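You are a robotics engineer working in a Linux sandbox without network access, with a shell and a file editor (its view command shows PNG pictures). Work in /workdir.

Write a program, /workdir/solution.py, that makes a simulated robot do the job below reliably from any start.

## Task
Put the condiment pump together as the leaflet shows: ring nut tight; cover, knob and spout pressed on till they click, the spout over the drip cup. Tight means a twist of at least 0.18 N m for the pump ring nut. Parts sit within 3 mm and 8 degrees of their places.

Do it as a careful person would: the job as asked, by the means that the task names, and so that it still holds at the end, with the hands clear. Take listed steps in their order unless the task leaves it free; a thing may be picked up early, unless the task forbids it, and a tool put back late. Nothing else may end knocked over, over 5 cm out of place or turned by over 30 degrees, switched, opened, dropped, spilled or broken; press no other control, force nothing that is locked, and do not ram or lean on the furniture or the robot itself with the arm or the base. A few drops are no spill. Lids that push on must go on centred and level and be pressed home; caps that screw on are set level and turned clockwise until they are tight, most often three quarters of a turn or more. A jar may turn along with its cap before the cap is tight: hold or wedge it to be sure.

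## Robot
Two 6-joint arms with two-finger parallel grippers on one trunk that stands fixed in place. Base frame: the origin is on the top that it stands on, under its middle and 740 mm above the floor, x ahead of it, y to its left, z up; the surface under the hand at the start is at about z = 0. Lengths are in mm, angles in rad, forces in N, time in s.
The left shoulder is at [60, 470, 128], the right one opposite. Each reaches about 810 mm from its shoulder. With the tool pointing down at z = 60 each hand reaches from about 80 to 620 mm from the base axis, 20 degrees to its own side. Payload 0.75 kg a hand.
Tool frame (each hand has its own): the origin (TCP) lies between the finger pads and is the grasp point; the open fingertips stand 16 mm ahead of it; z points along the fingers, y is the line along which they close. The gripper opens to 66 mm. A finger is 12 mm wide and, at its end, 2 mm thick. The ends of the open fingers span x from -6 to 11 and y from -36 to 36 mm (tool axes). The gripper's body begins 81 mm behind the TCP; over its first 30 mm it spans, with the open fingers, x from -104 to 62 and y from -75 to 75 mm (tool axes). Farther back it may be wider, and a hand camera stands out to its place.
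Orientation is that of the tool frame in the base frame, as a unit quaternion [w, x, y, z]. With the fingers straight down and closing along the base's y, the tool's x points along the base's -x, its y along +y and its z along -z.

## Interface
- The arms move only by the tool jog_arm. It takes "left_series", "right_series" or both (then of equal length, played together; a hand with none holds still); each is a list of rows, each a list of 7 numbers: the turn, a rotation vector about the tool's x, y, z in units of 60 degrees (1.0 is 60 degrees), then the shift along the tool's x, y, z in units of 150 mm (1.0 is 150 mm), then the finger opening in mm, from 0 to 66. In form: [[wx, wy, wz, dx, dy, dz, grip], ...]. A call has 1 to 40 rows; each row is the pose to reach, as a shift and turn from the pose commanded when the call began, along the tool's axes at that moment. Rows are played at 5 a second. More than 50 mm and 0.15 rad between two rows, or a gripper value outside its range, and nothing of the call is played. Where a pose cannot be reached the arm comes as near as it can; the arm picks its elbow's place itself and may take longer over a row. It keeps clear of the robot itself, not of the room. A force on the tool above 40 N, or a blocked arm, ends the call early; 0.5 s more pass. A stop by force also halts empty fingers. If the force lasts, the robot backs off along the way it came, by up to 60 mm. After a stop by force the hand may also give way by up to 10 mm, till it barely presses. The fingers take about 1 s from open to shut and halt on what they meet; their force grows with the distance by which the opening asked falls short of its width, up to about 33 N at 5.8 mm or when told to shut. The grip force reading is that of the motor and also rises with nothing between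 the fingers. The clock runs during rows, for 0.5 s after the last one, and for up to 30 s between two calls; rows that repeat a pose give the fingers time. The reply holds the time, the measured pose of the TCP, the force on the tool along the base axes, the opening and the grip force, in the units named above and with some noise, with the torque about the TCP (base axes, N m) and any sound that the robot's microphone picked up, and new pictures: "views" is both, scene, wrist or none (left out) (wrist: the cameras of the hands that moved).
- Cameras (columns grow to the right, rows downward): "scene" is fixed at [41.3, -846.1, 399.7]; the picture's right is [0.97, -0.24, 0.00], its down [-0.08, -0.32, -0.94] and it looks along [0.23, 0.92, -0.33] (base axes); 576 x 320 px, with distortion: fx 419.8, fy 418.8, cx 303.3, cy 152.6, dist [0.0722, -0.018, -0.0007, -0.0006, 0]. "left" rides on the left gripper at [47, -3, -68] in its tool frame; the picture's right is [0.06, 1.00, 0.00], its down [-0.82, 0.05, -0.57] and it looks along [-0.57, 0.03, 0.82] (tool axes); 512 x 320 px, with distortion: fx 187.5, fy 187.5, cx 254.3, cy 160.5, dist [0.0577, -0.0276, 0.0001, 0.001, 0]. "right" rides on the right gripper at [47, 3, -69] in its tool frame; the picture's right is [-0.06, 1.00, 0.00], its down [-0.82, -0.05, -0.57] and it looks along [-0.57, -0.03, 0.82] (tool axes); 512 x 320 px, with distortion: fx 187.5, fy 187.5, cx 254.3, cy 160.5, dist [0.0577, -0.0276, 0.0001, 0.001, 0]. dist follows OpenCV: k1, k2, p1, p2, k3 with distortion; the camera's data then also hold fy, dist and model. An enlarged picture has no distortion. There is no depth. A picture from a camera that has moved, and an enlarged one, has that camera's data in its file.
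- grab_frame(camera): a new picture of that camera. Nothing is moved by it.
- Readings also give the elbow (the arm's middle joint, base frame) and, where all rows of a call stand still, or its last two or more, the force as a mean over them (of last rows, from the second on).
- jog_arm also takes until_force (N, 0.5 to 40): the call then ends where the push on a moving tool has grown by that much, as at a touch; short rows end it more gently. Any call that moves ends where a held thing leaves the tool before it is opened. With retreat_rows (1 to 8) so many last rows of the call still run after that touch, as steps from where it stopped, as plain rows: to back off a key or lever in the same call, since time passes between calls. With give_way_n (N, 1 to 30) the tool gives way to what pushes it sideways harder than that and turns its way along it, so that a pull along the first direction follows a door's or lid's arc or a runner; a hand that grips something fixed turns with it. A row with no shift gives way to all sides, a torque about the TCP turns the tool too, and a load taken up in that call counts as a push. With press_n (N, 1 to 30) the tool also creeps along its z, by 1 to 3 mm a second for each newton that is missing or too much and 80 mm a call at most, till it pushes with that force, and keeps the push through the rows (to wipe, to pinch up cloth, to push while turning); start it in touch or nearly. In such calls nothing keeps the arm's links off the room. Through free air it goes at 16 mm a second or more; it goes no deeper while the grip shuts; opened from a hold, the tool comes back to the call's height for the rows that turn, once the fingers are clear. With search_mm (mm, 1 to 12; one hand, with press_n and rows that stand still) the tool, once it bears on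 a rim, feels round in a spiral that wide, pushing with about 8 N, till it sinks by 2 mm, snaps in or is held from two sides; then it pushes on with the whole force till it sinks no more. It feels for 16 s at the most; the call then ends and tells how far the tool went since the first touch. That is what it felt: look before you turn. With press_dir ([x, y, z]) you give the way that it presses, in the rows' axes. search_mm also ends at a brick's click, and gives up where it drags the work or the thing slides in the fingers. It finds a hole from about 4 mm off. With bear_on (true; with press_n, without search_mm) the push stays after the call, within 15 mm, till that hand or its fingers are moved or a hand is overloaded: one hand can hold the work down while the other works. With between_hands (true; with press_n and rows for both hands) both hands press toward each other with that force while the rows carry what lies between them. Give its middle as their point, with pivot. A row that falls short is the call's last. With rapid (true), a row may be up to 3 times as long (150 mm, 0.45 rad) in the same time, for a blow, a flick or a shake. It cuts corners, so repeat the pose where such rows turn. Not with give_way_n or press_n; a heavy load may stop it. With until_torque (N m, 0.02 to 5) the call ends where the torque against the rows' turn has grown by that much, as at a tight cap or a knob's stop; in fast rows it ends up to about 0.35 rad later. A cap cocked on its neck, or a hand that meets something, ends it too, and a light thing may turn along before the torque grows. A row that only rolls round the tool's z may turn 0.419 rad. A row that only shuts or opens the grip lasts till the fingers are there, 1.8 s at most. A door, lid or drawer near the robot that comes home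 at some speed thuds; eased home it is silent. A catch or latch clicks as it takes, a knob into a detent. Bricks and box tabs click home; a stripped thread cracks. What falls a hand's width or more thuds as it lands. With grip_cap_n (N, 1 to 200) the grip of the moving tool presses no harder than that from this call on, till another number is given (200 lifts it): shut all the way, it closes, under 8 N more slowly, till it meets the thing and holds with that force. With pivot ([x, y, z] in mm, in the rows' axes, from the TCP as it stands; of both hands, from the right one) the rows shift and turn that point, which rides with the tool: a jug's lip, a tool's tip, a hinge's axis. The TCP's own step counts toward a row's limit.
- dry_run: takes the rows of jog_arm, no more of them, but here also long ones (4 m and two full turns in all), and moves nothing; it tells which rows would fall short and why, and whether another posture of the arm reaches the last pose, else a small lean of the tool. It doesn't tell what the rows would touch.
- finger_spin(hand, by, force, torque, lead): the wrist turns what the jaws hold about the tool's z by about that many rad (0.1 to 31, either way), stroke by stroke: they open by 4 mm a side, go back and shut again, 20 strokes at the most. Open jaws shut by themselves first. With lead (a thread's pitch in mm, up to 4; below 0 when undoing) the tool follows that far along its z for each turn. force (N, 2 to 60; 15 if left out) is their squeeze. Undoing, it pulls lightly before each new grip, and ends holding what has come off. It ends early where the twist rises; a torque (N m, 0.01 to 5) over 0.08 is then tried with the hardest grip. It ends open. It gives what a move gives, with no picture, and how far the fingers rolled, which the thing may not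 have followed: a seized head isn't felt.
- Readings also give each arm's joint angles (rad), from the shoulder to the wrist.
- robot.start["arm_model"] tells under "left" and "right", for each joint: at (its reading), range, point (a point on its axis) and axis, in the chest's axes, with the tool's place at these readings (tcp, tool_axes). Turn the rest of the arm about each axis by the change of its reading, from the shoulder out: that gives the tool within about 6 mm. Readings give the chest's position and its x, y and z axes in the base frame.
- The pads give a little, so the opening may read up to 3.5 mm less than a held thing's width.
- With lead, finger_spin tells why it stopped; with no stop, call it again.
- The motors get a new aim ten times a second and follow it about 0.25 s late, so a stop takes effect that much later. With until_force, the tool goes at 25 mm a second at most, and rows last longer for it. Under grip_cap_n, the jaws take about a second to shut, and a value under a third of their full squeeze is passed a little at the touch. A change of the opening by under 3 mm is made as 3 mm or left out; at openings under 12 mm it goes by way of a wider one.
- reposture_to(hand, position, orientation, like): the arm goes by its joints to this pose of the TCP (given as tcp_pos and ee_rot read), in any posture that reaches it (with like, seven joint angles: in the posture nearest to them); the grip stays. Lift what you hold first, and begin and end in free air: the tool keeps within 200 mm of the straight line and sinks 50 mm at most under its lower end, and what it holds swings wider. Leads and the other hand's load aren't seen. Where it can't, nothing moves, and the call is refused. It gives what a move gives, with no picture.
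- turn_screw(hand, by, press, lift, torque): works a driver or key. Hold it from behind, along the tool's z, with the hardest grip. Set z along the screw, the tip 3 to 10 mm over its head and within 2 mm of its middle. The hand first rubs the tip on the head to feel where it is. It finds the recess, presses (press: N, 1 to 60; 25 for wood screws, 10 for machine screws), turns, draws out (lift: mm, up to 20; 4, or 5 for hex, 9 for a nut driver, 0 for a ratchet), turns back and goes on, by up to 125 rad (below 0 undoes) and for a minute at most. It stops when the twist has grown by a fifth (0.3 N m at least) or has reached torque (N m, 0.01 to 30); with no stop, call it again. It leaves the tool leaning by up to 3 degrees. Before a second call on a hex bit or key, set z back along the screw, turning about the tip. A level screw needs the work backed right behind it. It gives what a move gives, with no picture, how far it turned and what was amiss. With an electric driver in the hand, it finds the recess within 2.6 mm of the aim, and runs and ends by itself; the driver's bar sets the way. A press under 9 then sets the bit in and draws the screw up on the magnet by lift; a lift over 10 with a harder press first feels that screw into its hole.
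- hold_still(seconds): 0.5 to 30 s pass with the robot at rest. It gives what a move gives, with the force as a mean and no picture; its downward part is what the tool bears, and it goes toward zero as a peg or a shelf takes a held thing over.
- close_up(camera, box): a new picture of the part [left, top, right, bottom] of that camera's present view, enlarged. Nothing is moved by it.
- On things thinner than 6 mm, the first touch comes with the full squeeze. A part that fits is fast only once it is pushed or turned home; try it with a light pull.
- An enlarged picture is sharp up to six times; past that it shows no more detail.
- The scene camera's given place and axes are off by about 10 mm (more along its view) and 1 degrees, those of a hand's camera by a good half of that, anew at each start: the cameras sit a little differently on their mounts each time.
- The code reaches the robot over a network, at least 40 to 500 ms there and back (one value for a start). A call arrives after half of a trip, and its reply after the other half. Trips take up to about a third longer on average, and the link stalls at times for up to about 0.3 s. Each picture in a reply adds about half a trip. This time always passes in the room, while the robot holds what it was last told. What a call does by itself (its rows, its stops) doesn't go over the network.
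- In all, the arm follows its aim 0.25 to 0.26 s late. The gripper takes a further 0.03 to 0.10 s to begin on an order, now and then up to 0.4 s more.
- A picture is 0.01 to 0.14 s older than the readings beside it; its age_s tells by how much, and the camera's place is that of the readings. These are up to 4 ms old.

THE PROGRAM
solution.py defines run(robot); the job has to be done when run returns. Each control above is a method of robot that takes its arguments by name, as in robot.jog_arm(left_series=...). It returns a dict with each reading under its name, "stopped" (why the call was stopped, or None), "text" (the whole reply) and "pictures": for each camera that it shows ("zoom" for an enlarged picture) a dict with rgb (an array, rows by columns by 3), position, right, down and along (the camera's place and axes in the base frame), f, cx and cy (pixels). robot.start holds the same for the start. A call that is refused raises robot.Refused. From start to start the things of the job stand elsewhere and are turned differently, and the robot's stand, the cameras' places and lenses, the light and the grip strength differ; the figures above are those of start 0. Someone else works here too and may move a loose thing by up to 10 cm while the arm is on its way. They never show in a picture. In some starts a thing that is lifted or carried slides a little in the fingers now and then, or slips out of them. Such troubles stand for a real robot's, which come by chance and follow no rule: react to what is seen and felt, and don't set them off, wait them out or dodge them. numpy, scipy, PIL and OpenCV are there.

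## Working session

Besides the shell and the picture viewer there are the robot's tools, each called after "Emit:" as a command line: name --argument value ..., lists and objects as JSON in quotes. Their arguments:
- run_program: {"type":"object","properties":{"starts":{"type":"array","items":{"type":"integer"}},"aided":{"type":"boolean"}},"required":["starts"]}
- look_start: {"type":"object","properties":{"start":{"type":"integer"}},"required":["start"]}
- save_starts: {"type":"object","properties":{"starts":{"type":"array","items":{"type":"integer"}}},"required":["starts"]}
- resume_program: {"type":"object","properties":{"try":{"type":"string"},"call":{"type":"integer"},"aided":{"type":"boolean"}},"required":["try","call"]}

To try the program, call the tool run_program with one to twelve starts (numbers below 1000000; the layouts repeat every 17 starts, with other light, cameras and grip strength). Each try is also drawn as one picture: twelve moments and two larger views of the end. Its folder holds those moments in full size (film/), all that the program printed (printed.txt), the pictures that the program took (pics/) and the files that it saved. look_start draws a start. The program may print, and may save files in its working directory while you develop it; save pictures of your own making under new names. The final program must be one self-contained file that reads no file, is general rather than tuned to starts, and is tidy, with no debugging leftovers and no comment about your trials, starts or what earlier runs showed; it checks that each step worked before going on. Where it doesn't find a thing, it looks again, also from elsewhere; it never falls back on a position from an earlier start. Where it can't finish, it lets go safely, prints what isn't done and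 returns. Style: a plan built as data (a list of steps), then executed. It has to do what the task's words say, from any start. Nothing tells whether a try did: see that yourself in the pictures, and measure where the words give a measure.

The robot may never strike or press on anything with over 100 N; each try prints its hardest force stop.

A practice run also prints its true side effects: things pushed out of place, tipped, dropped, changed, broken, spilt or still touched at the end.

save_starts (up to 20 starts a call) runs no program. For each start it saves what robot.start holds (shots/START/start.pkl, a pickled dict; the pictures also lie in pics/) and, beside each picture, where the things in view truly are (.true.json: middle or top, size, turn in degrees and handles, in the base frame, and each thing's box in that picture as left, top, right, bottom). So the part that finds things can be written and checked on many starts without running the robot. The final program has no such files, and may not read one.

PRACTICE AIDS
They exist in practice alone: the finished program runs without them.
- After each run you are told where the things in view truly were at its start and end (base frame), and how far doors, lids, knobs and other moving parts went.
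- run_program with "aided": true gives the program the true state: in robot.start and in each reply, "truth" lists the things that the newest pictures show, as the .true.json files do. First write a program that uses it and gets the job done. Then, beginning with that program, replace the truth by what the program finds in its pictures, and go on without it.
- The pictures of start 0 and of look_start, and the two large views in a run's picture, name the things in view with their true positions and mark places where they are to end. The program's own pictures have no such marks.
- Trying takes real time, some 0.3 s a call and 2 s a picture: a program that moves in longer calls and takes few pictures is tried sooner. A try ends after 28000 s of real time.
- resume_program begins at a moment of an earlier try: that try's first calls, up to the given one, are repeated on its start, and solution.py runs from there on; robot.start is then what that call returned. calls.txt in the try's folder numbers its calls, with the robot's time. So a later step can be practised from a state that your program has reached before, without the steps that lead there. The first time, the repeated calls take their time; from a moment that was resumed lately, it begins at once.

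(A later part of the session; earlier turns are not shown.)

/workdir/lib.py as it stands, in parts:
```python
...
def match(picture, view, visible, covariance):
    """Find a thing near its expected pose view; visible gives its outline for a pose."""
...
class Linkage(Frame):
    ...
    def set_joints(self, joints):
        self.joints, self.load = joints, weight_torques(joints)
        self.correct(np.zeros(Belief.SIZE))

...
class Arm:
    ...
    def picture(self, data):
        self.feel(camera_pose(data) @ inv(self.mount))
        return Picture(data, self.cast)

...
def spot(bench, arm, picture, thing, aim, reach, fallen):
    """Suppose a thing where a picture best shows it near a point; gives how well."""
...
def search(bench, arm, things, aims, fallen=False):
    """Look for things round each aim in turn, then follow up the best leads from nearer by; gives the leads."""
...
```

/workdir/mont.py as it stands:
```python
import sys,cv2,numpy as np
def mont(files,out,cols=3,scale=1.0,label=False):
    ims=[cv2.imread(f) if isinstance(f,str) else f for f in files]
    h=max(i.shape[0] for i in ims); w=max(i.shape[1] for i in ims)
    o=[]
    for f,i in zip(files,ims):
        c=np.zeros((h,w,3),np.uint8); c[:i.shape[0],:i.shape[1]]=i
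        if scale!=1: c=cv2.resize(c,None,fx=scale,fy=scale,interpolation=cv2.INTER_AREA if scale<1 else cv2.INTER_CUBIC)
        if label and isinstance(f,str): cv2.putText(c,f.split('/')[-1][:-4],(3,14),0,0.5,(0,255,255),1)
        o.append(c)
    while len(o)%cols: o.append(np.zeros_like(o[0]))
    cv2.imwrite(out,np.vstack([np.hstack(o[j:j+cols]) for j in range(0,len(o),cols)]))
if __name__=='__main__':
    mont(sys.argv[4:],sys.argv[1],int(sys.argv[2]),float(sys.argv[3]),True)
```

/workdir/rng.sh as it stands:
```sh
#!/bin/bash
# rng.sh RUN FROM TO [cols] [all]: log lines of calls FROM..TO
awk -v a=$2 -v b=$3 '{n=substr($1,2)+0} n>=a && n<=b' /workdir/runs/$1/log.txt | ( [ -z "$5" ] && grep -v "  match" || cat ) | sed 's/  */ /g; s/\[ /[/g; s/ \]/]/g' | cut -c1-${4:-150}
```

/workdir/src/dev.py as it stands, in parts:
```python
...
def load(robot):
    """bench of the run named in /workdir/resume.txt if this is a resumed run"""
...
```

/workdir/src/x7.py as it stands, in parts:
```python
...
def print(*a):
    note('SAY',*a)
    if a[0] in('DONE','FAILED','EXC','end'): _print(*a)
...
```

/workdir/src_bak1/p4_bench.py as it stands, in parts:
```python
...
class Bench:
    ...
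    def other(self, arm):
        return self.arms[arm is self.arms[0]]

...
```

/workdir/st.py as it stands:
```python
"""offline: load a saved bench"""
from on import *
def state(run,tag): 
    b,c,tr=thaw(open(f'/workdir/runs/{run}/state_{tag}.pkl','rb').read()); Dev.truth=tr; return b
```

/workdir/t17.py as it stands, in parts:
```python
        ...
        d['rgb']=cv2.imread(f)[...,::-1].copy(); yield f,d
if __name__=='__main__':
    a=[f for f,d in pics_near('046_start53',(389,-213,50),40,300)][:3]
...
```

```bash
cd /workdir; grep -n "STEP\|FAKE" runs/048_start108/log.txt | head -9; ./rng.sh 048_start108 325 460 170 | cut -c1-170 | head -70
```

```text
309:[125] STEP cover
310:[125] FAKES {np.str_('ball'), 'cup', np.str_('spring')}
405:[205] STEP barrel
473:[260] STEP ball
474:[260] FAKE ball
544:[317] STEP spring
545:[317] FAKE spring
815:[476] STEP plunger
879:[525] STEP nut
[326] travel l [329. 358. 181.] q [-0.4 -1.72 1.9 0.01 1.19 0.03] err [7. -2. 4. -6. -1. 5.]
[328] EXAMINE spring 0.72 True est-truth [0.03 -0.76 3.27] truth [353.0, 278.0, 32.0] tilt 0 yaw -39.0 est tilt 6.3 yaw 209.7 age 0
[329] travel l [342. 313. 137.] q [-0.44 -1.53 1.86 -0.1 1.11 0.82] err [-6. 1. -3. 7. 4. -1.]
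[332] travel l [316. 278. 135.] q [-0.72 -1.54 1.88 0.16 1.1 -0.79] err [-4. -2. 4. 6. -6. -12.]
[333] PLAN direct_hold 9.33
[334] grip l 29.30 -> 29.00 0.10
[336] travel l [377. 266. 86.] q [-0.55 -0.95 1.31 -0.03 1.63 0.01] err [4. -1. -0. -2. 0. 3.]
[338] line l to [367.8 269.6 64.4] err [-0.34 -1.4 0.36] rot [-0.05 0.35 0.3] F [-3.5 2.5 -2.1] gap 29.00 Tz 0.06
[340] line l to [359.6 273.4 44.4] err [0.52 -1.02 -0.19] rot [0.02 0.01 0.] F [5. -3.7 -1.2] gap 29.00 Tz -0.03
[342] grip l 0.00 -> 18.90 32.80
[344] line l to [359.8 273.7 56.8] err [0.1 -0.94 0.98] rot [0.01 -0.16 0.19] F [2.1 -0.6 -0.8] gap 18.90 Tz 0.00
[345] line l to [359.9 272.7 75.8] err [1.55 -0.89 -0.3] rot [-0.01 0.02 0.06] F [5.5 -4.1 -0.1] gap 18.90 Tz -0.02
[346] line l to [361.5 271.8 100.5] err [0.57 -0.18 0.4] rot [0.04 -0.13 0.21] F [-0.3 -1.5 -1.4] gap 18.90 Tz -0.02
[347] INHAND spring left tilt 24.65 merit 9.33 spot [1.97 -0.4 9.64] turn [0.48 -0.81 0.29] gap 18.90
[348] grip r 66.00 -> 65.80 0.20
[349] travel r [309. -80. 233.] q [1. -1.48 1.68 0.01 0.58 -0.] err [-1. -4. 1. 4. 1. -5.]
[352] travel l [372. 36. 200.] q [-0.77 -0.85 0.81 -0.49 1.49 -1.81] err [0. -2. -2. 8. 6. 3.]
[355] REL barrel,spring spring [-3.47 -2.68 106.73 -1.45 2.2 -0.26] [159.0, 216.0] 5 age 0
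[356] line l to [372. 33.8 193.2] err [0.44 -1.41 0.47] rot [0.03 0.03 0.02] F [5.6 -5.9 0.7] gap 18.60 Tz -0.04
[358] REL barrel,spring spring [-0.17 1.59 101.13 0.13 -0.21 0.11] [153.0, 211.0] 8 age 0
[359] line l to [372. 33.9 190.] err [-1.13 0.39 0.1] rot [-0.11 0.1 -0.19] F [-2.5 1.9 -2.9] gap 18.60 Tz 0.12
[360] line l to [372. 33.9 190.] err [-0.73 0.09 1.4] rot [0.02 0.08 -0.04] F [2.2 -1.4 1.1] gap 18.60 Tz -0.13
[361] line l to [372. 33.9 180.] err [0.71 -0.98 5.05] rot [0.47 0.76 -0.07] F [2.2 -1. 5.5] gap 18.60 Tz -0.01
[363] REL barrel,spring spring [-0.38 2.2 92.13 0.89 -0.57 0.22] [145.0, 202.0] 9 age 0
[364] line l to [372.1 34. 190.1] err [0.3 0.19 -0.91] rot [-0.02 -0.1 0.01] F [0.3 -0.2 -0.2] gap 18.60 Tz -0.11
[365] line l to [372.1 34. 180.1] err [0.43 -0.17 4.67] rot [0.38 0.68 -0.04] F [-2.9 2.5 1.1] gap 18.60 Tz 0.10
[367] REL barrel,spring spring [-0.84 1.52 92.19 0.65 -0.57 0.26] [145.0, 202.0] 8 age 0
[368] line l to [372.1 33.9 190.] err [0.63 0.19 -1.13] rot [0.02 0.03 -0.15] F [2.1 -1.6 -0.8] gap 18.60 Tz -0.10
[369] line l to [372.1 33.9 180.] err [0.6 0.24 4.7] rot [0.28 0.19 0.06] F [0.1 1.5 1.1] gap 18.60 Tz -0.09
[371] REL barrel,spring spring [-1.15 0.92 92.02 0.52 -0.22 0.18] [145.0, 202.0] 8 age 0
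[372] line l to [373.4 33.8 190.] err [0.99 -0.04 -0.54] rot [0.04 -0. 0.03] F [2.8 -1.5 0.3] gap 18.60 Tz -0.04
[373] line l to [373.4 33.8 190.] err [-0.5 -0.15 -0.44] rot [-0.03 -0.08 -0.1] F [3.7 -3.2 1.] gap 18.60 Tz -0.03
[374] line l to [373.4 33.8 180.] err [-0.08 -0.62 4.96] rot [0.28 0.8 -0.06] F [4.6 -2.6 5.1] gap 18.60 Tz -0.10
[376] REL barrel,spring spring [-0.93 2.4 92.32 0.64 -0.68 0.13] [145.0, 202.0] 8 age 0
[377] line l to [372.5 35.2 190.1] err [0.99 0.29 -0.15] rot [0.26 -0.16 -0.12] F [5.1 -4.1 1.7] gap 18.60 Tz -0.08
[378] line l to [372.5 35.2 190.1] err [0.6 -0.91 -0.09] rot [-0.02 0.26 0.] F [4.7 -3.5 0.6] gap 18.60 Tz 0.00
[379] line l to [372.5 35.2 190.1] err [0.21 -0.42 -0.09] rot [-0.03 0.08 -0.1] F [2.8 -2.4 0.8] gap 18.60 Tz 0.01
[380] line l to [372.5 35.2 180.1] err [0.02 0.11 3.95] rot [0.52 0.27 0.01] F [7. -5. 7.9] gap 18.60 Tz -0.16
[382] REL barrel,spring spring [-1.92 -0.29 91.45 0.53 -0.08 0.24] [144.0, 201.0] 8 age 0
[383] line l to [371.1 34.6 190.] err [1.21 1.04 -0.41] rot [-0.05 -0.14 -0.11] F [-1.4 -0.7 -2.] gap 18.60 Tz -0.01
[384] line l to [371.1 34.6 190.] err [-0.36 0.72 0.62] rot [0.22 0.13 -0.2] F [0.2 -0.1 -3.] gap 18.60 Tz 0.08
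[385] line l to [371.1 34.6 180.] err [0.01 -1.31 4.67] rot [0.41 0.43 0.02] F [8.9 -6.4 7.9] gap 18.60 Tz -0.10
[387] REL barrel,spring spring [0.68 1.01 91.9 0.6 -0.16 0.3] [144.0, 202.0] 8 age 0
[388] line l to [371.1 33.1 190.] err [-0.4 -0.66 0.36] rot [0.02 0.02 0.18] F [5.9 -5.4 1.8] gap 18.60 Tz -0.07
[389] line l to [371.1 33.1 180.] err [0.21 -0.51 4.72] rot [0.35 0.38 0.28] F [1.3 -1.4 4.6] gap 18.60 Tz -0.04
[391] REL barrel,spring spring [1.14 1.65 92.1 0.78 -0.38 -0.03] [145.0, 202.0] 8 age 0
[392] line l to [372.7 32.7 190.] err [0.33 -0.43 1.2] rot [0.13 0. -0.14] F [4.5 -4.1 2.4] gap 18.60 Tz -0.07
[393] line l to [372.7 32.7 180.] err [0.25 0.01 5.17] rot [0.38 0.34 0.25] F [1.1 -0.1 2.3] gap 18.60 Tz -0.02
[395] REL barrel,spring spring [-0.84 2.58 92.11 0.66 -0.12 0.11] [145.0, 202.0] 7 age 0
[396] line l to [374.8 33.9 190.1] err [-0.55 -0.85 -0.05] rot [-0.02 -0.11 0.25] F [2.7 -3.3 1.1] gap 18.60 Tz -0.12
[397] line l to [374.8 33.9 180.1] err [-0.45 -0.02 4.83] rot [0.48 0.3 0.12] F [-2.2 2.1 1.4] gap 18.60 Tz 0.07
[399] REL barrel,spring spring [-2.33 1.91 92.04 0.55 -0.09 0.18] [145.0, 202.0] 7 age 0
[400] line l to [374.1 35.7 190.] err [-0.92 -0.27 1.09] rot [-0.11 0.02 0.32] F [-5.1 5. -4.3] gap 18.60 Tz 0.09
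[401] line l to [374.1 35.7 180.] err [-0.51 0.25 3.89] rot [0.06 0.59 -0.] F [4.1 -2.6 5.5] gap 18.60 Tz -0.08
[403] REL barrel,spring spring [-2.59 -0.13 91.43 0.33 -0.5 0.16] [144.0, 201.0] 8 age 0
[404] line l to [372.3 36.5 190.] err [0.35 0.02 -0.79] rot [0.16 0.21 -0.05] F [7.3 -5.8 2.3] gap 18.60 Tz -0.10
[405] line l to [372.3 36.5 180.] err [0.52 0.07 4.05] rot [0.22 0.36 -0.06] F [-6.6 6.3 -2.9] gap 18.60 Tz 0.12
[407] REL barrel,spring spring [-2.12 -1.41 91.11 0.32 -0.25 0.14] [144.0, 201.0] 7 age 0
[408] line l to [370.5 35.7 190.] err [1.79 -0.29 2.93] rot [0.36 -0.08 -0.08] F [0.6 -2.1 0.2] gap 18.60 Tz -0.06
[409] line l to [370.5 35.7 190.] err [0.01 0.09 -0.05] rot [0. -0.19 -0.13] F [7.2 -7.1 3.7] gap 18.60 Tz -0.08
[410] line l to [370.5 35.7 180.] err [0.93 -0.48 4.46] rot [0.28 0.54 -0.11] F [8.5 -7.5 7.8] gap 18.60 Tz -0.11
[412] REL barrel,spring spring [-0.47 -0.22 91.57 0.54 -0.24 0.25] [144.0, 202.0] 8 age 0
[413] line l to [369.7 33.9 190.] err [-0.16 -0.18 -1.11] rot [-0.23 -0.04 0.01] F [1.9 -2.5 -0.4] gap 18.60 Tz 0.05
[414] line l to [369.7 33.9 180.] err [0.17 -0.62 5.08] rot [0.38 0.49 0.19] F [6.2 -5. 5.3] gap 18.60 Tz -0.11
[416] REL barrel,spring spring [2.17 -0.08 91.81 0.8 -0.24 0.18] [145.0, 202.0] 8 age 0
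[417] line l to [370.5 32. 190.1] err [-0.15 -0. -0.47] rot [0.08 0.07 -0.16] F [4.5 -4.6 2.1] gap 18.60 Tz -0.08
[418] line l to [370.5 32. 180.1] err [0.56 0.53 4.39] rot [0.42 0.32 0.11] F [3. -0.3 7.6] gap 18.60 Tz -0.09
[420] REL barrel,spring spring [1.55 1.84 92.15 0.9 -0.3 0.24] [145.0, 202.0] 7 age 0
[421] line l to [372.4 31.3 190.] err [0.5 0.28 0.64] rot [-0.07 0.02 -0.11] F [5.4 -5.3 0.7] gap 18.60 Tz -0.10
[422] line l to [372.4 31.3 180.] err [-0.89 -0.19 5.38] rot [0.39 0.22 0.34] F [-1.5 0.7 2.7] gap 18.60 Tz 0.01
```

```bash
cd /workdir; ./rng.sh 048_start104 757 800 150 all | grep -v "travel\|line" | tail -48 | cut -c1-140; grep -h "EXAMINE.*True" runs/048_*/log.txt runs/04[567]_*/log.txt | python -c "
import sys,re,collections
S=collections.defaultdict(list)
for l in sys.stdin:
    m=re.search(r'\[(\d+)\] EXAMINE (\w+) ([\d.]+) True .* tilt (\d+) .* est tilt ([\d.]+)',l)
    if m and int(m[1])>140 and int(m[4])<30 and m[2]!='ball': S[m[2]].append((int(m[4]),round(float(m[5]))))
for k,v in S.items(): print(k,v)
"
```

```text
[767] match 635 r knob q 0.81 n 53 tw [-0.2 0.81 -1.49 1.1 0.62 0.25] chi 0.52 t 0.22
[767] match 636 r knob q 0.89 n 54 tw [-1.57 3.36 -1.97 6.9 -0.73 1.57] chi 1.54 t 0.21
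[767] match 637 r knob q 0.83 n 61 tw [4.2 0.36 -1.82 5.79 -7.54 1.33] chi 1.88 t 0.24
[767] match 638 r knob q 0.82 n 57 tw [4.12 -3.52 -0.81 -10.96 -13.94 -2.53] chi 3.02 t 0.20
[767] match 639 r knob q 0.86 n 61 tw [2.13 0.19 -1.79 -6.61 -6.42 -1.53] chi 1.75 t 0.15
[767] match 640 r knob q 0.84 n 56 tw [3.06 -2.66 -0.98 -10.85 -7.48 -2.49] chi 2.29 t 0.16
[767] match 641 r knob q 0.84 n 61 tw [1.88 1.29 -2.38 0.94 -4.27 0.21] chi 1.10 t 0.17
[767] match 642 r knob q 0.84 n 61 tw [3.66 2.57 -1.95 3.58 -5.56 0.82] chi 1.55 t 0.19
[767] match 643 r knob q 0.64 n 61 tw [10.98 0.46 0.94 0.51 -24.63 -0.09] chi 4.40 t 0.13
[767] match 644 r knob q 0.54 n 98 tw [1.99 0.47 -3.89 3.03 -1.08 -0.01] chi 3.20 t 0.14
[767] match 645 r knob q 0.82 n 55 tw [2.93 9.72 -1.04 11.4 -5.19 2.6] chi 3.15 t 0.16
[767] match 646 r knob q 0.83 n 61 tw [10.26 4.18 0.06 0.85 -3.91 0.16] chi 3.29 t 0.21
[768] match 647 r knob q 0.85 n 124 tw [-0.17 0.86 0.15 1.62 0.59 0.38] chi 0.33 t 0.24
[768] match 648 r knob q 0.81 n 139 tw [4.26 -0.68 -1.9 -3.22 -10.82 -0.74] chi 2.04 t 0.24
[768] match 649 r knob q 0.85 n 124 tw [-0.76 -1.72 0.05 -3.8 0.08 -0.89] chi 0.74 t 0.19
[768] match 650 r knob q 0.86 n 139 tw [-1.05 0.93 -0.44 0.23 0.09 -0.01] chi 1.21 t 0.19
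[768] match 651 r knob q 0.85 n 124 tw [1.68 -4.5 0.63 -9.9 -3.75 -2.29] chi 1.96 t 0.20
[768] match 652 r knob q 0.85 n 126 tw [4.68 -3.59 1.28 -12.46 -17.2 -2.88] chi 3.60 t 0.18
[768] match 653 r knob q 0.85 n 125 tw [3.69 -2.99 1.03 -12.99 -10.12 -3.] chi 2.84 t 0.28
[768] match 654 r knob q 0.81 n 139 tw [3.43 0.52 -2.08 -1.79 -9.45 -0.42] chi 1.78 t 0.28
[768] match 655 r knob q 0.81 n 139 tw [4.86 -0.88 -1.71 1.64 -9.31 0.37] chi 1.90 t 0.19
[768] match 656 r knob q 0.85 n 125 tw [3.82 5.22 1.1 13.08 -14.99 3.01] chi 3.44 t 0.18
[768] match 657 r knob q 0.88 n 138 tw [4.81 -1.05 -2.07 0.03 -13.95 -0.] chi 2.47 t 0.16
[768] match 658 r knob q 0.85 n 124 tw [0.18 0.78 0.31 8.02 -1.77 1.85] chi 1.45 t 0.16
[768] match 659 r knob q 0.42 n 226 tw [-0.64 -0.37 -1.23 -0.07 -0.28 -0.01] chi 0.90 t 0.39
[768] match 660 r knob q 0.51 n 143 tw [11.53 1.39 -1.17 0.79 -25.62 4.78] chi 4.68 t 0.30
[768] match 661 r knob q 0.87 n 138 tw [11.22 7.68 -0.6 0.97 -13.41 0.18] chi 4.15 t 0.34
[768] match 662 r knob q 0.86 n 139 tw [-4.04 12.93 -0.41 0.25 0.1 -0.05] chi 4.42 t 0.28
[768] match 663 r knob q 0.85 n 124 tw [-0.17 0.86 0.15 1.62 0.59 0.38] chi 0.33 t 0.28
[768] EXAMINE knob 0.85 True est-truth [2.75 2.6 1.77] truth [97.0, -270.0, 14.0] tilt 0 yaw 50.0 est tilt 13.7 yaw 30.4 age 0
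[770] match 664 r knob q 0.48 n 178 tw [0.72 0.15 -1.76 1.54 -0.41 0.34] chi 3.14 t 0.32
[773] match 665 r knob q 0.51 n 177 tw [-0.02 0.5 -1.08 -0.1 0.07 -0.03] chi 1.63 t 0.36
[774] ASK True 14.43
[775] ASK True 12.71
[776] ASK True 12.97
[777] ASK True 14.48
[778] ASK True 2.05
[779] grip r 49.80 -> 50.00 0.00
[783] match 666 r knob q 0.65 n 157 tw [-0.74 0.96 -1.02 -0.57 -0.1 -0.14] chi 2.79 t 0.37
[785] match 667 r knob q 0.61 n 110 tw [0.03 -0.3 -0.99 -0.21 -0.21 -0.04] chi 2.35 t 0.24
[787] match 668 r knob q 0.82 n 110 tw [0.04 -0.1 -1.1 -0.22 0.06 -0.03] chi 2.60 t 0.36
[789] match 669 r knob q 0.83 n 110 tw [-0.15 -0.06 -0.26 -0.16 0.08 -0.02] chi 1.08 t 0.12
[790] grip r 0.00 -> 38.20 33.40
[791] match 670 r knob q 0.89 n 83 tw [-1.01 -1.15 -0.38 -1.3 1.75 -0.01] chi 2.23 t 0.35
[795] match 671 r knob q 0.94 n 82 tw [-0.78 -0.64 0.04 -1.9 2.32 -0.] chi 1.85 t 0.50
[795] INHAND knob right tilt 29.92 merit 9.30 spot [2.37 0.37 10.6] turn [-3.89 3.3 -1.94] gap 38.20
[796] grip l 66.00 -> 63.70 0.10
[798] match l jar hidden
plunger [(0, 0), (0, 1), (0, 1), (0, 0), (0, 0), (0, 0), (0, 0), (14, 2), (14, 2), (14, 2), (14, 2), (14, 2), (14, 2), (14, 2), (14, 2), (14, 1), (14, 2), (14, 2), (14, 2), (14, 1), (14, 1), (14, 1), (0, 0)]
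nut [(0, 0), (0, 0), (0, 0), (0, 0), (0, 0), (0, 0), (0, 0), (0, 0), (0, 0), (0, 0), (23, 84), (23, 81), (23, 78), (23, 22)]
collar [(0, 0), (0, 0), (0, 1), (0, 0), (0, 0), (0, 0), (0, 0), (0, 0), (0, 1)]
cup [(0, 0), (0, 0), (0, 1), (0, 1), (0, 0), (0, 0), (0, 1), (0, 0), (0, 0), (0, 0), (0, 0), (0, 1), (0, 179), (0, 179), (0, 179), (0, 179), (0, 179), (0, 179), (0, 179), (0, 179)]
barrel [(0, 0), (0, 0), (0, 0), (0, 0), (0, 0), (0, 0), (0, 0), (0, 0), (0, 0), (0, 0), (0, 0)]
spring [(0, 2), (0, 1), (0, 6), (0, 0), (0, 0), (0, 0), (0, 0), (0, 0), (0, 0), (0, 2)]
knob [(0, 14), (0, 1), (0, 0), (0, 22), (0, 0), (0, 0), (0, 0), (0, 0), (0, 5), (0, 3)]
cover [(0, 0), (0, 0), (0, 0), (0, 0), (0, 0), (0, 0), (0, 0), (0, 0), (0, 0), (0, 0), (0, 0), (6, 6), (0, 0), (0, 0), (9, 9), (8, 8)]
spout [(13, 12), (9, 9), (9, 9)]
```

```bash
cd /workdir; ./rng.sh 048_start104 796 842 150 all | grep "knob" | cut -c1-120 | head -16;  ./rng.sh 048_start108 343 368 150 all | grep "spring" | cut -c1-120 | head -16; rm -f v/a.png; python - <<'E'
import mont,glob,re
def ids(run,a,b,name):
    out=[]
    for l in open(f'/workdir/runs/{run}/log.txt'):
        m=re.match(r'\[(\d+)\]\s+match (\d+) (\w) '+name,l)
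        if m and a<=int(m[1])<=b: out.append(f'/workdir/runs/{run}/ov/{int(m[2]):04d}_{m[3]}_{name}.jpg')
    return out
a=ids('048_start104',799,812,'knob')[:3]; b=ids('048_start108',353,358,'spring')[:3]
mont.mont(a+b,'v/a.png',3)
E
```

```text
[803] match 673 l knob q 0.42 n 82 tw [-0.08 -1.29 4.51 -0.83 -2.74 0.] chi 2.59 t 0.49
[804] match 674 r knob q 0.91 n 81 tw [0.94 0.59 -4.33 -0.8 0.05 -0.] chi 6.66 t 0.49
[804] REL knob,plunger knob [1.25 -3.23 26.97 -1.26 -2.81 0.08] [206.0, 246.0] 18 age 0
[806] match 676 l knob q 0.45 n 111 tw [0.06 -0.49 -0.44 -0.06 -0.36 0.01] chi 1.09 t 0.42
[807] match 677 r knob q 0.89 n 83 tw [0.09 0.25 -0.06 0.11 0.25 -0.] chi 0.87 t 0.11
[807] REL knob,plunger knob [-2.79 0.33 15.61 0.44 -0.07 -0.3] [196.0, 235.0] 14 age 0
[810] match 679 l knob q 0.42 n 112 tw [0.28 -0.06 0.16 0.19 -0.67 0.] chi 1.33 t 0.45
[811] match 680 r knob q 0.89 n 83 tw [-0.06 0.06 -0.05 0.07 0.18 -0.] chi 0.45 t 0.12
[811] REL knob knob [-0.63 -2.18 13. -0.6 -0.15 0.27] [193.0, 233.0] 15 age 0
[816] match 682 l knob q 0.43 n 110 tw [-0.09 -0.19 0.22 -0.03 -0.35 0.] chi 0.97 t 0.26
[817] match 683 r knob q 0.89 n 83 tw [-0.02 0.06 -0.05 0.04 0.15 -0.] chi 0.43 t 0.07
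[817] REL knob,plunger knob [-1.63 -1.82 12.44 -0.79 0.24 -0.14] [193.0, 233.0] 15 age 0
[820] match 685 l knob q 0.41 n 112 tw [0.06 0.17 -0.02 0.08 -0.36 -0.] chi 0.76 t 0.08
[821] match 686 r knob q 0.89 n 83 tw [-0.06 0.01 -0.01 0.01 0.13 -0.] chi 0.34 t 0.09
[821] REL knob,plunger knob [-0.56 -1.62 12.17 -0.71 0.11 0.05] [193.0, 233.0] 15 age 0
[825] match 688 l knob q 0.40 n 110 tw [0.13 0.32 0.16 -0.01 -0.11 -0.] chi 0.82 t 0.07
[343] match 374 l spring q 0.63 n 176 tw [-0.2 0.92 0.11 0.49 0.04 0.] chi 1.95 t 0.16
[347] match 375 l spring q 0.64 n 172 tw [-0.94 -0.66 0.09 -0.35 1.08 0.] chi 2.08 t 0.30
[347] INHAND spring left tilt 24.65 merit 9.33 spot [1.97 -0.4 9.64] turn [0.48 -0.81 0.29] gap 18.90
[354] match 379 r spring q 0.62 n 89 tw [-1.13 -2.32 -1.58 -0.42 0.51 0.01] chi 2.12 t 0.24
[355] match 381 l spring q 0.63 n 293 tw [0.92 -0.03 0.54 -1.2 1.3 -0.01] chi 4.06 t 0.30
[355] REL barrel,spring spring [-3.47 -2.68 106.73 -1.45 2.2 -0.26] [159.0, 216.0] 5 age 0
[357] match 383 r spring q 0.62 n 94 tw [-0.18 -0.57 0.11 -0.02 -0.04 0.] chi 1.21 t 0.08
[358] match 385 l spring q 0.69 n 189 tw [0.47 0.1 0.24 -0.14 -0.27 -0.01] chi 2.25 t 0.27
[358] REL barrel,spring spring [-0.17 1.59 101.13 0.13 -0.21 0.11] [153.0, 211.0] 8 age 0
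[362] match 387 r spring q 0.61 n 101 tw [0.17 -0.08 -0.26 0.11 -0.22 0.01] chi 1.10 t 0.03
[363] match 389 l spring q 0.64 n 180 tw [0.1 0.27 0.03 0.06 -0.09 -0.] chi 1.19 t 0.20
[363] REL barrel,spring spring [-0.38 2.2 92.13 0.89 -0.57 0.22] [145.0, 202.0] 9 age 0
[366] match 391 r spring q 0.63 n 101 tw [-0.06 -0.07 -0.09 0.13 -0.19 0.01] chi 0.95 t 0.10
[367] match 393 l spring q 0.63 n 182 tw [-0.01 0.01 0.13 -0.13 0. 0.] chi 1.05 t 0.17
[367] REL barrel,spring spring [-0.84 1.52 92.19 0.65 -0.57 0.26] [145.0, 202.0] 8 age 0
```

View /workdir/v/a.png

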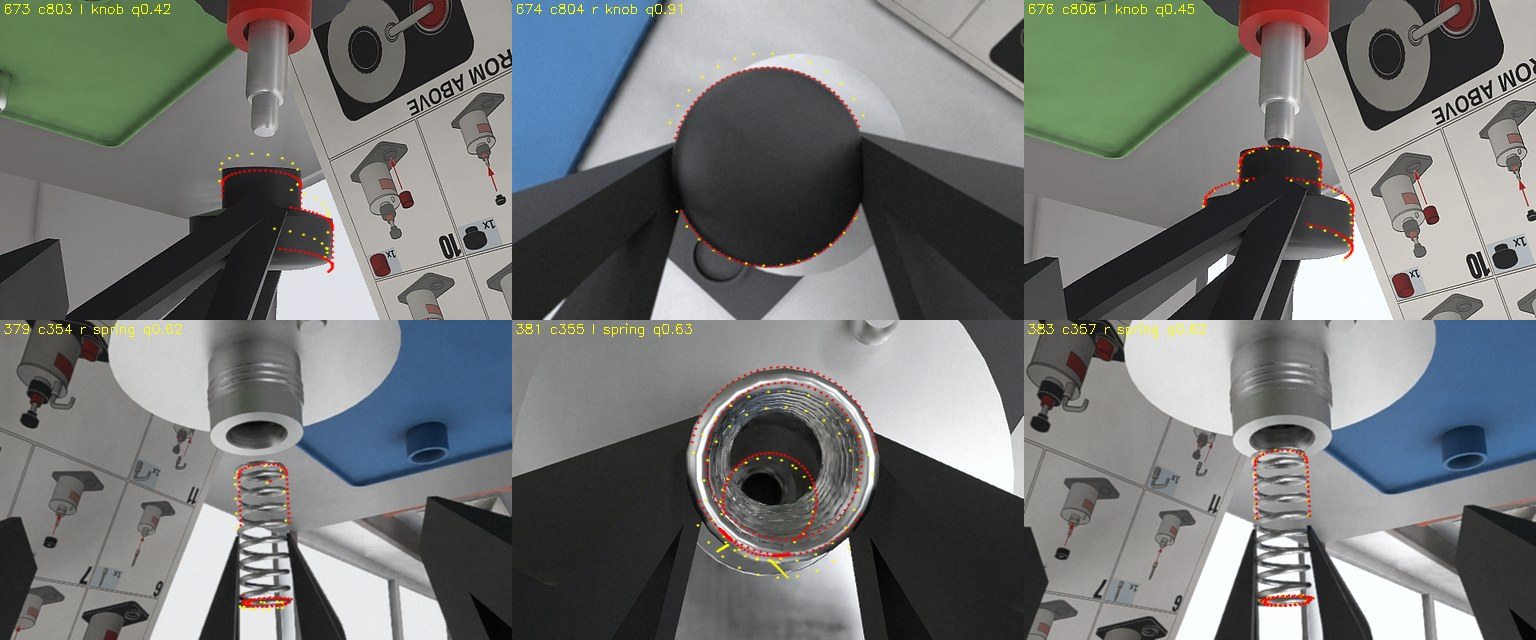

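```bash
cd /workdir; ./rng.sh 048_start108 426 476 150 all | grep -v "match.*\(jar\|barrel\)" | cut -c1-130 | head -50; grep -h "does not go past" runs/04[1-8]_*/log.txt | wc -l;  grep "does not go past" runs/04[1-8]_*/log.txt | cut -c1-100
```

```text
[426] line l to [374.2 32. 190.1] err [-0.14 0.9 -1.14] rot [-0.14 -0.02 -0.03] F [1.9 -1.4 0.] gap 18.60 Tz -0.03
[427] line l to [374.2 32. 180.1] err [-0.36 -0.05 5.04] rot [0. 0.46 -0.08] F [6.5 -5.3 7.8] gap 18.60 Tz -0.10
[428] match 447 r spring q 0.66 n 101 tw [-0.08 -0.1 -0.04 0.07 -0.1 0.] chi 0.59 t 0.06
[429] match 449 l spring q 0.63 n 178 tw [-0.06 0.02 0.02 -0.05 0.21 -0.] chi 1.19 t 0.23
[429] REL barrel,spring spring [-0.61 3.49 92.37 0.28 -0.42 0.16] [145.0, 202.0] 7 age 0
[429] SAY spring: the spring does not go past the barrel
[429] WHERE pass_gate < enter < drop_in < carry_out
[430] grip l 0.00 -> 18.60 32.70
[431] push l [0. 0. 0.] tcp [373.65 31.63 185.3] F [7.14 -6.28 3.91] T [0.23 0.08 -0.15] lag [-3. 10. 9. 3. -2. -1.]
[432] line l to [373.6 31.6 200.] err [0.14 0.34 -1.42] rot [0.08 -0.14 -0.12] F [-4.1 3.7 -3.7] gap 18.60 Tz 0.06
[432] RECOVERED ['spring', None] est-truth [0.34 1.63 -0.25] truth [370.0, 24.0, 187.0] tilt 7 yaw 64.0 est tilt 0.5 yaw -58.3 age
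[433] grip r 66.00 -> 65.80 0.00
[434] travel r [309. -79. 233.] q [1.01 -1.47 1.67 0.01 0.58 0.01] err [2. -2. -2. -2. 2. 3.]
[436] travel l [372. 33. 201.] q [-0.76 -0.86 0.82 -0.52 1.47 -1.79] err [-1. 1. -3. -0. 1. 1.]
[438] match 453 r spring q 0.67 n 93 tw [1.32 0.44 -1.07 2.12 -3.48 0.01] chi 1.94 t 0.29
[439] match 455 l spring q 0.62 n 202 tw [0.64 0.61 -0.57 -0.64 0.55 0.] chi 3.31 t 0.10
[439] REL barrel,spring spring [1.77 2.23 106.85 1.78 -2.92 -0.07] [160.0, 217.0] 7 age 0
[440] line l to [372.3 33.7 195.] err [-0.1 -0.7 0.72] rot [0.23 -0.03 -0.19] F [6.9 -6.4 2.9] gap 18.60 Tz -0.11
[441] match 457 r spring q 0.59 n 96 tw [0.38 0.47 0.22 0.2 -0.29 0.] chi 1.14 t 0.03
[442] match 459 l spring q 0.60 n 196 tw [0.09 0.26 -0.18 0.09 -0.27 -0.] chi 1.33 t 0.12
[442] REL barrel,spring spring [0.22 1.9 101.16 0.43 -0.44 0.21] [155.0, 211.0] 4 age 0
[443] line l to [372.3 33.9 192.1] err [0.71 -0.52 0.61] rot [0.21 0.02 0.12] F [5.1 -4.7 1.8] gap 18.60 Tz -0.08
[444] line l to [372.3 33.9 192.1] err [0.22 -0.03 0.61] rot [0.08 0.04 -0.01] F [4. -4.4 1.1] gap 18.60 Tz -0.10
[445] line l to [372.3 33.9 182.1] err [-0.18 0.49 3.8] rot [0.47 0.3 0.07] F [-4.3 3.9 -2.1] gap 18.60 Tz 0.03
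[446] match 461 r spring q 0.63 n 104 tw [0.26 0.65 0.21 0.08 -0.06 -0.01] chi 1.52 t 0.06
[447] match 463 l spring q 0.60 n 189 tw [-0.22 0.03 -0.17 -0.04 0.09 0.] chi 1.08 t 0.10
[447] REL barrel,spring spring [-0.95 0.56 90.95 0.5 0.09 0.26] [145.0, 201.0] 3 age 0
[448] line l to [372.2 33.9 192.1] err [-0.59 0.63 0.12] rot [-0.07 -0.02 0.22] F [-4.5 5. -2.5] gap 18.60 Tz 0.09
[449] line l to [372.2 33.9 182.1] err [0.09 0.48 3.36] rot [0.09 0.58 -0.16] F [-3.2 2.5 -0.3] gap 18.60 Tz 0.01
[450] match 465 r spring q 0.60 n 106 tw [0.25 0.21 0.33 0.05 -0.08 0.] chi 0.95 t 0.07
[451] match 467 l spring q 0.59 n 190 tw [-0.05 0.04 -0.07 -0.03 -0.07 0.] chi 0.69 t 0.14
[451] REL barrel,spring spring [-0.27 0.65 90.93 0.43 -0.48 0.16] [145.0, 201.0] 4 age 0
[452] line l to [372.2 33.8 192.1] err [-0.91 0.12 -0.07] rot [-0.13 -0.09 0.21] F [-4.5 5.5 -4.] gap 18.60 Tz 0.07
[453] line l to [372.2 33.8 182.1] err [-0.34 0.08 3.57] rot [-0.1 0.44 -0.05] F [2.5 -2.1 4.2] gap 18.60 Tz -0.14
[454] match 469 r spring q 0.62 n 106 tw [0.26 0.11 0.24 0.04 -0.09 0.] chi 0.76 t 0.02
[455] match 471 l spring q 0.59 n 190 tw [-0.2 -0.05 -0.1 -0.13 0.13 0.] chi 1.13 t 0.11
[455] REL barrel,spring spring [-0.29 0.49 91.03 0.16 -0.32 0.02] [145.0, 201.0] 3 age 0
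[456] line l to [373.4 33.7 192.] err [0.48 0.09 -0.94] rot [-0.09 -0.15 -0.04] F [2.3 -1.3 0.9] gap 18.60 Tz -0.10
[457] line l to [373.4 33.7 182.] err [0.06 -0.07 3.76] rot [0.4 0.26 -0.19] F [8.3 -5.3 7.7] gap 18.60 Tz -0.09
[458] match 473 r spring q 0.64 n 106 tw [-0.08 0.15 0.02 0.01 -0.05 -0.] chi 0.49 t 0.04
[459] match 475 l spring q 0.57 n 190 tw [-0.18 -0.12 -0. -0.2 0.16 0.] chi 1.46 t 0.17
[459] REL barrel,spring spring [-1.66 1.75 91.41 0.42 -0. 0.37] [145.0, 201.0] 3 age 0
[460] line l to [372.6 35. 192.1] err [0.11 -0.18 0.38] rot [0.23 0.05 -0.04] F [4.7 -5.3 1.4] gap 18.60 Tz 0.03
[461] line l to [372.6 35. 182.1] err [0.5 0.58 0.83] rot [0.05 -0.07 -0.13] F [1.5 -1.8 0.3] gap 18.60 Tz -0.08
[462] match 477 r spring q 0.56 n 100 tw [-0.54 -0.26 0.09 -0.11 0.22 -0.] chi 1.39 t 0.03
[463] match 479 l spring q 0.61 n 177 tw [-0.2 -0.12 -0.09 -0.25 0.3 0.] chi 2.02 t 0.08
[463] REL barrel,spring spring [-3.18 -0.25 88.08 -0.15 0.44 0.21] [142.0, 198.0] 3 age 0
[464] line l to [372.5 33.9 168.] err [0.65 1.67 -0.59] rot [-0.09 -0.36 -0.4] F [-5.7 6.7 -4.4] gap 18.60 Tz 0.09
[465] match 481 r spring q 0.54 n 78 tw [-0.12 -0. 0.17 0.05 -0.06 -0.] chi 0.62 t 0.04
[466] match 483 l spring q 0.62 n 166 tw [0.27 0.19 -0.09 0.09 -0.17 -0.] chi 1.27 t 0.07
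2
runs/047_start85/log.txt:[506] SAY spring: the spring does not go past the barrel
runs/048_start108/log.txt:[429] SAY spring: the spring does not go past the barrel
```

```bash
cd /workdir; head -12 runs/048_start104/calls.txt | cut -c1-150; grep -n "^76[6-9]" runs/048_start104/calls.txt | cut -c1-150; ls runs/048_start104/pics | head -12; ls runs/048_start104/pics | wc -l; cat on.py
```

```text
1 5.2 s jog_arm
2 8.1 s jog_arm
3 8.3 s grab_frame
4 12.4 s jog_arm
5 12.7 s grab_frame
6 17.2 s jog_arm
7 17.4 s grab_frame
8 17.9 s close_up
9 18.2 s close_up
10 20.0 s jog_arm
11 25.2 s jog_arm
12 28.1 s jog_arm
766:766 1810.7 s jog_arm
767:767 1811.0 s close_up
768:768 1813.1 s close_up
769:769 1820.0 s jog_arm
000_left.json
000_left.png
000_right.json
000_right.png
000_scene.json
000_scene.png
004_left.json
004_left.png
007_right.json
007_right.png
009_left.json
009_left.png
820
"""offline access to logged dev runs"""
import os; os.environ['OMP_NUM_THREADS']='1'
import json,glob,mont,sys
exec(open('/workdir/lib.py').read()+'\n'+open('/workdir/src/dev.py').read())
def pic_of(run,call):
    f=glob.glob(f'/workdir/runs/{run}/pics/{call:03d}_*.png')[0]; j=f[:-4]+'.json'
    d=json.load(open(j)); d['rgb']=cv2.imread(f)[...,::-1].copy(); return Picture(d)
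def crop(pic,pts,size=300,ptsets=(),m=0.25):
    u=pic.project(pts); c=(u.max(0)+u.min(0))/2; h=(u.max(0)-u.min(0)).max()*(0.5+m); s=size/2/h
    A=np.array([[s,0,size/2-s*c[0]],[0,s,size/2-s*c[1]]])
    im=cv2.warpAffine(pic.rgb[...,::-1].copy(),A,(size,size),flags=cv2.INTER_CUBIC)
    for P,col in ptsets:
        for v in pic.project(P)@A[:,:2].T+A[:,2]: cv2.circle(im,(int(v[0]*8),int(v[1]*8)),6,col,-1,cv2.LINE_AA,3)
    return im
def last_zoom(run,pic):
    fs=sorted(glob.glob(f'/workdir/runs/{run}/pics/*.png')); pos=None; out=None
    for f in fs:
        d=json.load(open(f[:-4]+'.json'))
        if pos is None and abs(d['f']-pic.focal[0])<.01 and abs(d['cx']-pic.middle[0])<.01 and np.array_equal(cv2.imread(f)[...,::-1],pic.rgb): pos=np.array(d['position'])
        if pos is not None and norm(pos-d['position'])<3: out=f
    return pic_of(run,int(os.path.basename(out)[:3]))
```

```bash
cd /workdir; nproc; cat > t22.py <<'E'
from st import *
import re,pickle
from multiprocessing import Pool
def picfile(run,call):
    calls=[int(l.split()[0]) for l in open(f'/workdir/runs/{run}/calls.txt') if l.split()[-1] in('grab_frame','close_up')]
    fs=[f for f in sorted(glob.glob(f'/workdir/runs/{run}/pics/*.png'),key=lambda f:int(os.path.basename(f).split('_')[0])) if not os.path.basename(f).startswith('000')]
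    f=fs[calls.index(call)]; d=json.load(open(f[:-4]+'.json')); d['rgb']=cv2.imread(f)[...,::-1].copy(); return d
def cases(pat='04[5-8]_*'):
    for f in sorted(glob.glob(f'runs/{pat}/log.txt')):
        tag=None; side=None
        for l in open(f):
            w=l.split()
            if len(w)>2 and w[1]=='SAVED': tag=w[2]
            if len(w)>3 and w[1]=='match' and w[3] in 'lr': side=w[3]
            m=re.search(r'\[(\d+)\] EXAMINE (\w+) ([\d.]+) True est-truth \[(.*?)\] truth (\[.*?\]) tilt (\d+) .* est tilt ([\d.]+)',l)
            if m and tag and m[2] not in('ball','spout','jar') and max(abs(float(x)) for x in m[4].split())<15:
                yield f.split('/')[1],tag,int(m[1]),side,m[2],np.array(eval(m[5]))+[float(x) for x in m[4].split()],int(m[6]),float(m[7])
def setup(c):
    run,tag,call,side,name,P,tilt,est=c
    b=state(run,tag); b.__dict__.setdefault('missed',[]); th=b.things[name]; th.found=False; arm=b.arms['lr'.index(side)]
    pic=arm.picture(picfile(run,call)); arm.gap=66; arm.other.linkage.set_joints(np.array([0,-2.2,1.5,0,1.2,0]))
    return b,arm,pic,th
_rests=rests
def work(c):
    global rests
    b,arm,pic,th=setup(c); out={}
    for k,(lo,hi) in dict(up=(.999,2),lean=(.9,.999),inv=(-2,-.9)).items():
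        R=[r for r in _rests(th,True) if lo<r[0][2,2]<hi]
        if R: rests=lambda *a:R; out[k]=round(float(spot(b,arm,pic,th,c[5],27,True)),2)
    return c[4],c[6],round(c[7]),out,c[0],c[2]
if __name__=='__main__':
    os.makedirs('/tmp/w',exist_ok=True); C=[c for c in cases() if c[6]<40 or c[6]>140]
    os.chdir('/tmp/w')
    with Pool(8) as p: R=p.map(work,C)
    pickle.dump(R,open('/workdir/t22.pkl','wb'))
    import collections; S=collections.defaultdict(list)
    for n,t,e,o,run,call in R: S[n,t].append(round(o.get('lean',0)/max(o['up'],.01),2) if t<90 else o)
    for k in sorted(S): print(k,S[k])
E
time python t22.py
```

```text
2
('barrel', 0) [1.0, 1.0, 1.0, 1.0, 1.0, 1.0, 1.0, 1.0, 1.0, 1.0, 1.0]
('collar', 0) [1.0, 1.0, 1.0, 1.0, 1.0, 1.0, 1.0, 1.0]
('collar', 180) [{'up': 0.97, 'lean': 0.97}]
('cover', 0) [1.0, 1.0, 1.0, 1.0, 1.0, 1.0, 1.0, 1.0, 1.0, 1.0, 1.0, 1.0, 1.0, 1.0, 1.0, 1.0]
('cover', 6) [1.0]
('cover', 8) [1.0]
('cover', 9) [1.0]
('cup', 0) [1.0, 1.0, 1.0, 1.0, 1.0, 1.0, 1.0, 1.0, 1.0, 1.0, 1.0, 1.0, 1.0, 1.0, 1.0, 1.0, 1.0, 1.0, 1.0, 1.0]
('knob', 0) [1.0, 1.0, 1.0, 1.0, 1.0, 1.0, 1.0, 1.0]
('knob', 180) [{'up': 0.78, 'lean': 0.78, 'inv': 0.78}]
('nut', 0) [1.0, 1.0, 1.0, 1.0, 1.0, 1.0, 1.0, 1.0]
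('nut', 23) [1.0]
('plunger', 0) [1.0, 1.0, 1.0, 1.0, 1.0, 1.0, 1.0, 1.0]
('plunger', 14) [1.0, 1.0, 1.0, 1.0, 1.0, 1.0, 1.0, 1.0, 1.0, 1.0, 1.0, 1.0, 1.0, 1.0, 1.0]
('spring', 0) [1.0, 1.0, 1.0, 1.0, 1.0, 1.0, 1.0, 1.0, 1.0, 1.0]
real	4m29.891s
user	8m34.425s
sys	0m5.570s
```

```bash
cd /workdir; sed -i 's/if R: rests=lambda \*a:R;/if R: on.rests=lambda *a:R;/; s/^import re,pickle/import re,pickle,on/; s/Pool(8)/Pool(2)/; s/^    global rests$//' t22.py; time python t22.py
```

```text
('barrel', 0) [0.97, 1.01, 0.99, 0.97, 0.99, 1.01, 0.99, 1.0, 0.99, 0.98, 1.0]
('collar', 0) [1.0, 0.99, 1.01, 0.99, 0.99, 1.02, 1.01, 1.0]
('collar', 180) [{'up': 0.97, 'lean': 0.95}]
('cover', 0) [0.99, 1.0, 0.97, 0.93, 0.92, 1.01, 1.01, 0.96, 0.99, 0.99, 0.99, 1.01, 1.01, 1.0, 0.94, 1.01]
('cover', 6) [2.03]
('cover', 8) [2.77]
('cover', 9) [1.92]
('cup', 0) [0.99, 0.99, 1.0, 0.99, 1.01, 1.0, 1.0, 0.99, 0.98, 0.98, 1.06, 1.0, 0.99, 0.98, 1.0, 0.99, 0.99, 1.0, 0.97, 1.0]
('knob', 0) [1.06, 1.03, 0.99, 1.12, 1.0, 1.01, 0.97, 1.03]
('knob', 180) [{'up': 0.43, 'lean': 0.8, 'inv': 0.69}]
('nut', 0) [0.97, 0.97, 0.98, 0.98, 0.99, 0.98, 0.99, 0.98]
('nut', 23) [2.77]
('plunger', 0) [0.97, 0.97, 0.98, 0.97, 0.97, 0.97, 0.97, 0.97]
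('plunger', 14) [1.16, 1.16, 1.16, 1.13, 1.18, 1.18, 1.16, 1.18, 1.15, 1.16, 1.13, 1.16, 1.2, 1.15, 1.18]
('spring', 0) [1.1, 1.07, 1.03, 1.0, 1.07, 0.99, 1.07, 1.01, 1.03, 1.01]
real	2m18.721s
user	4m16.406s
sys	0m2.948s
```

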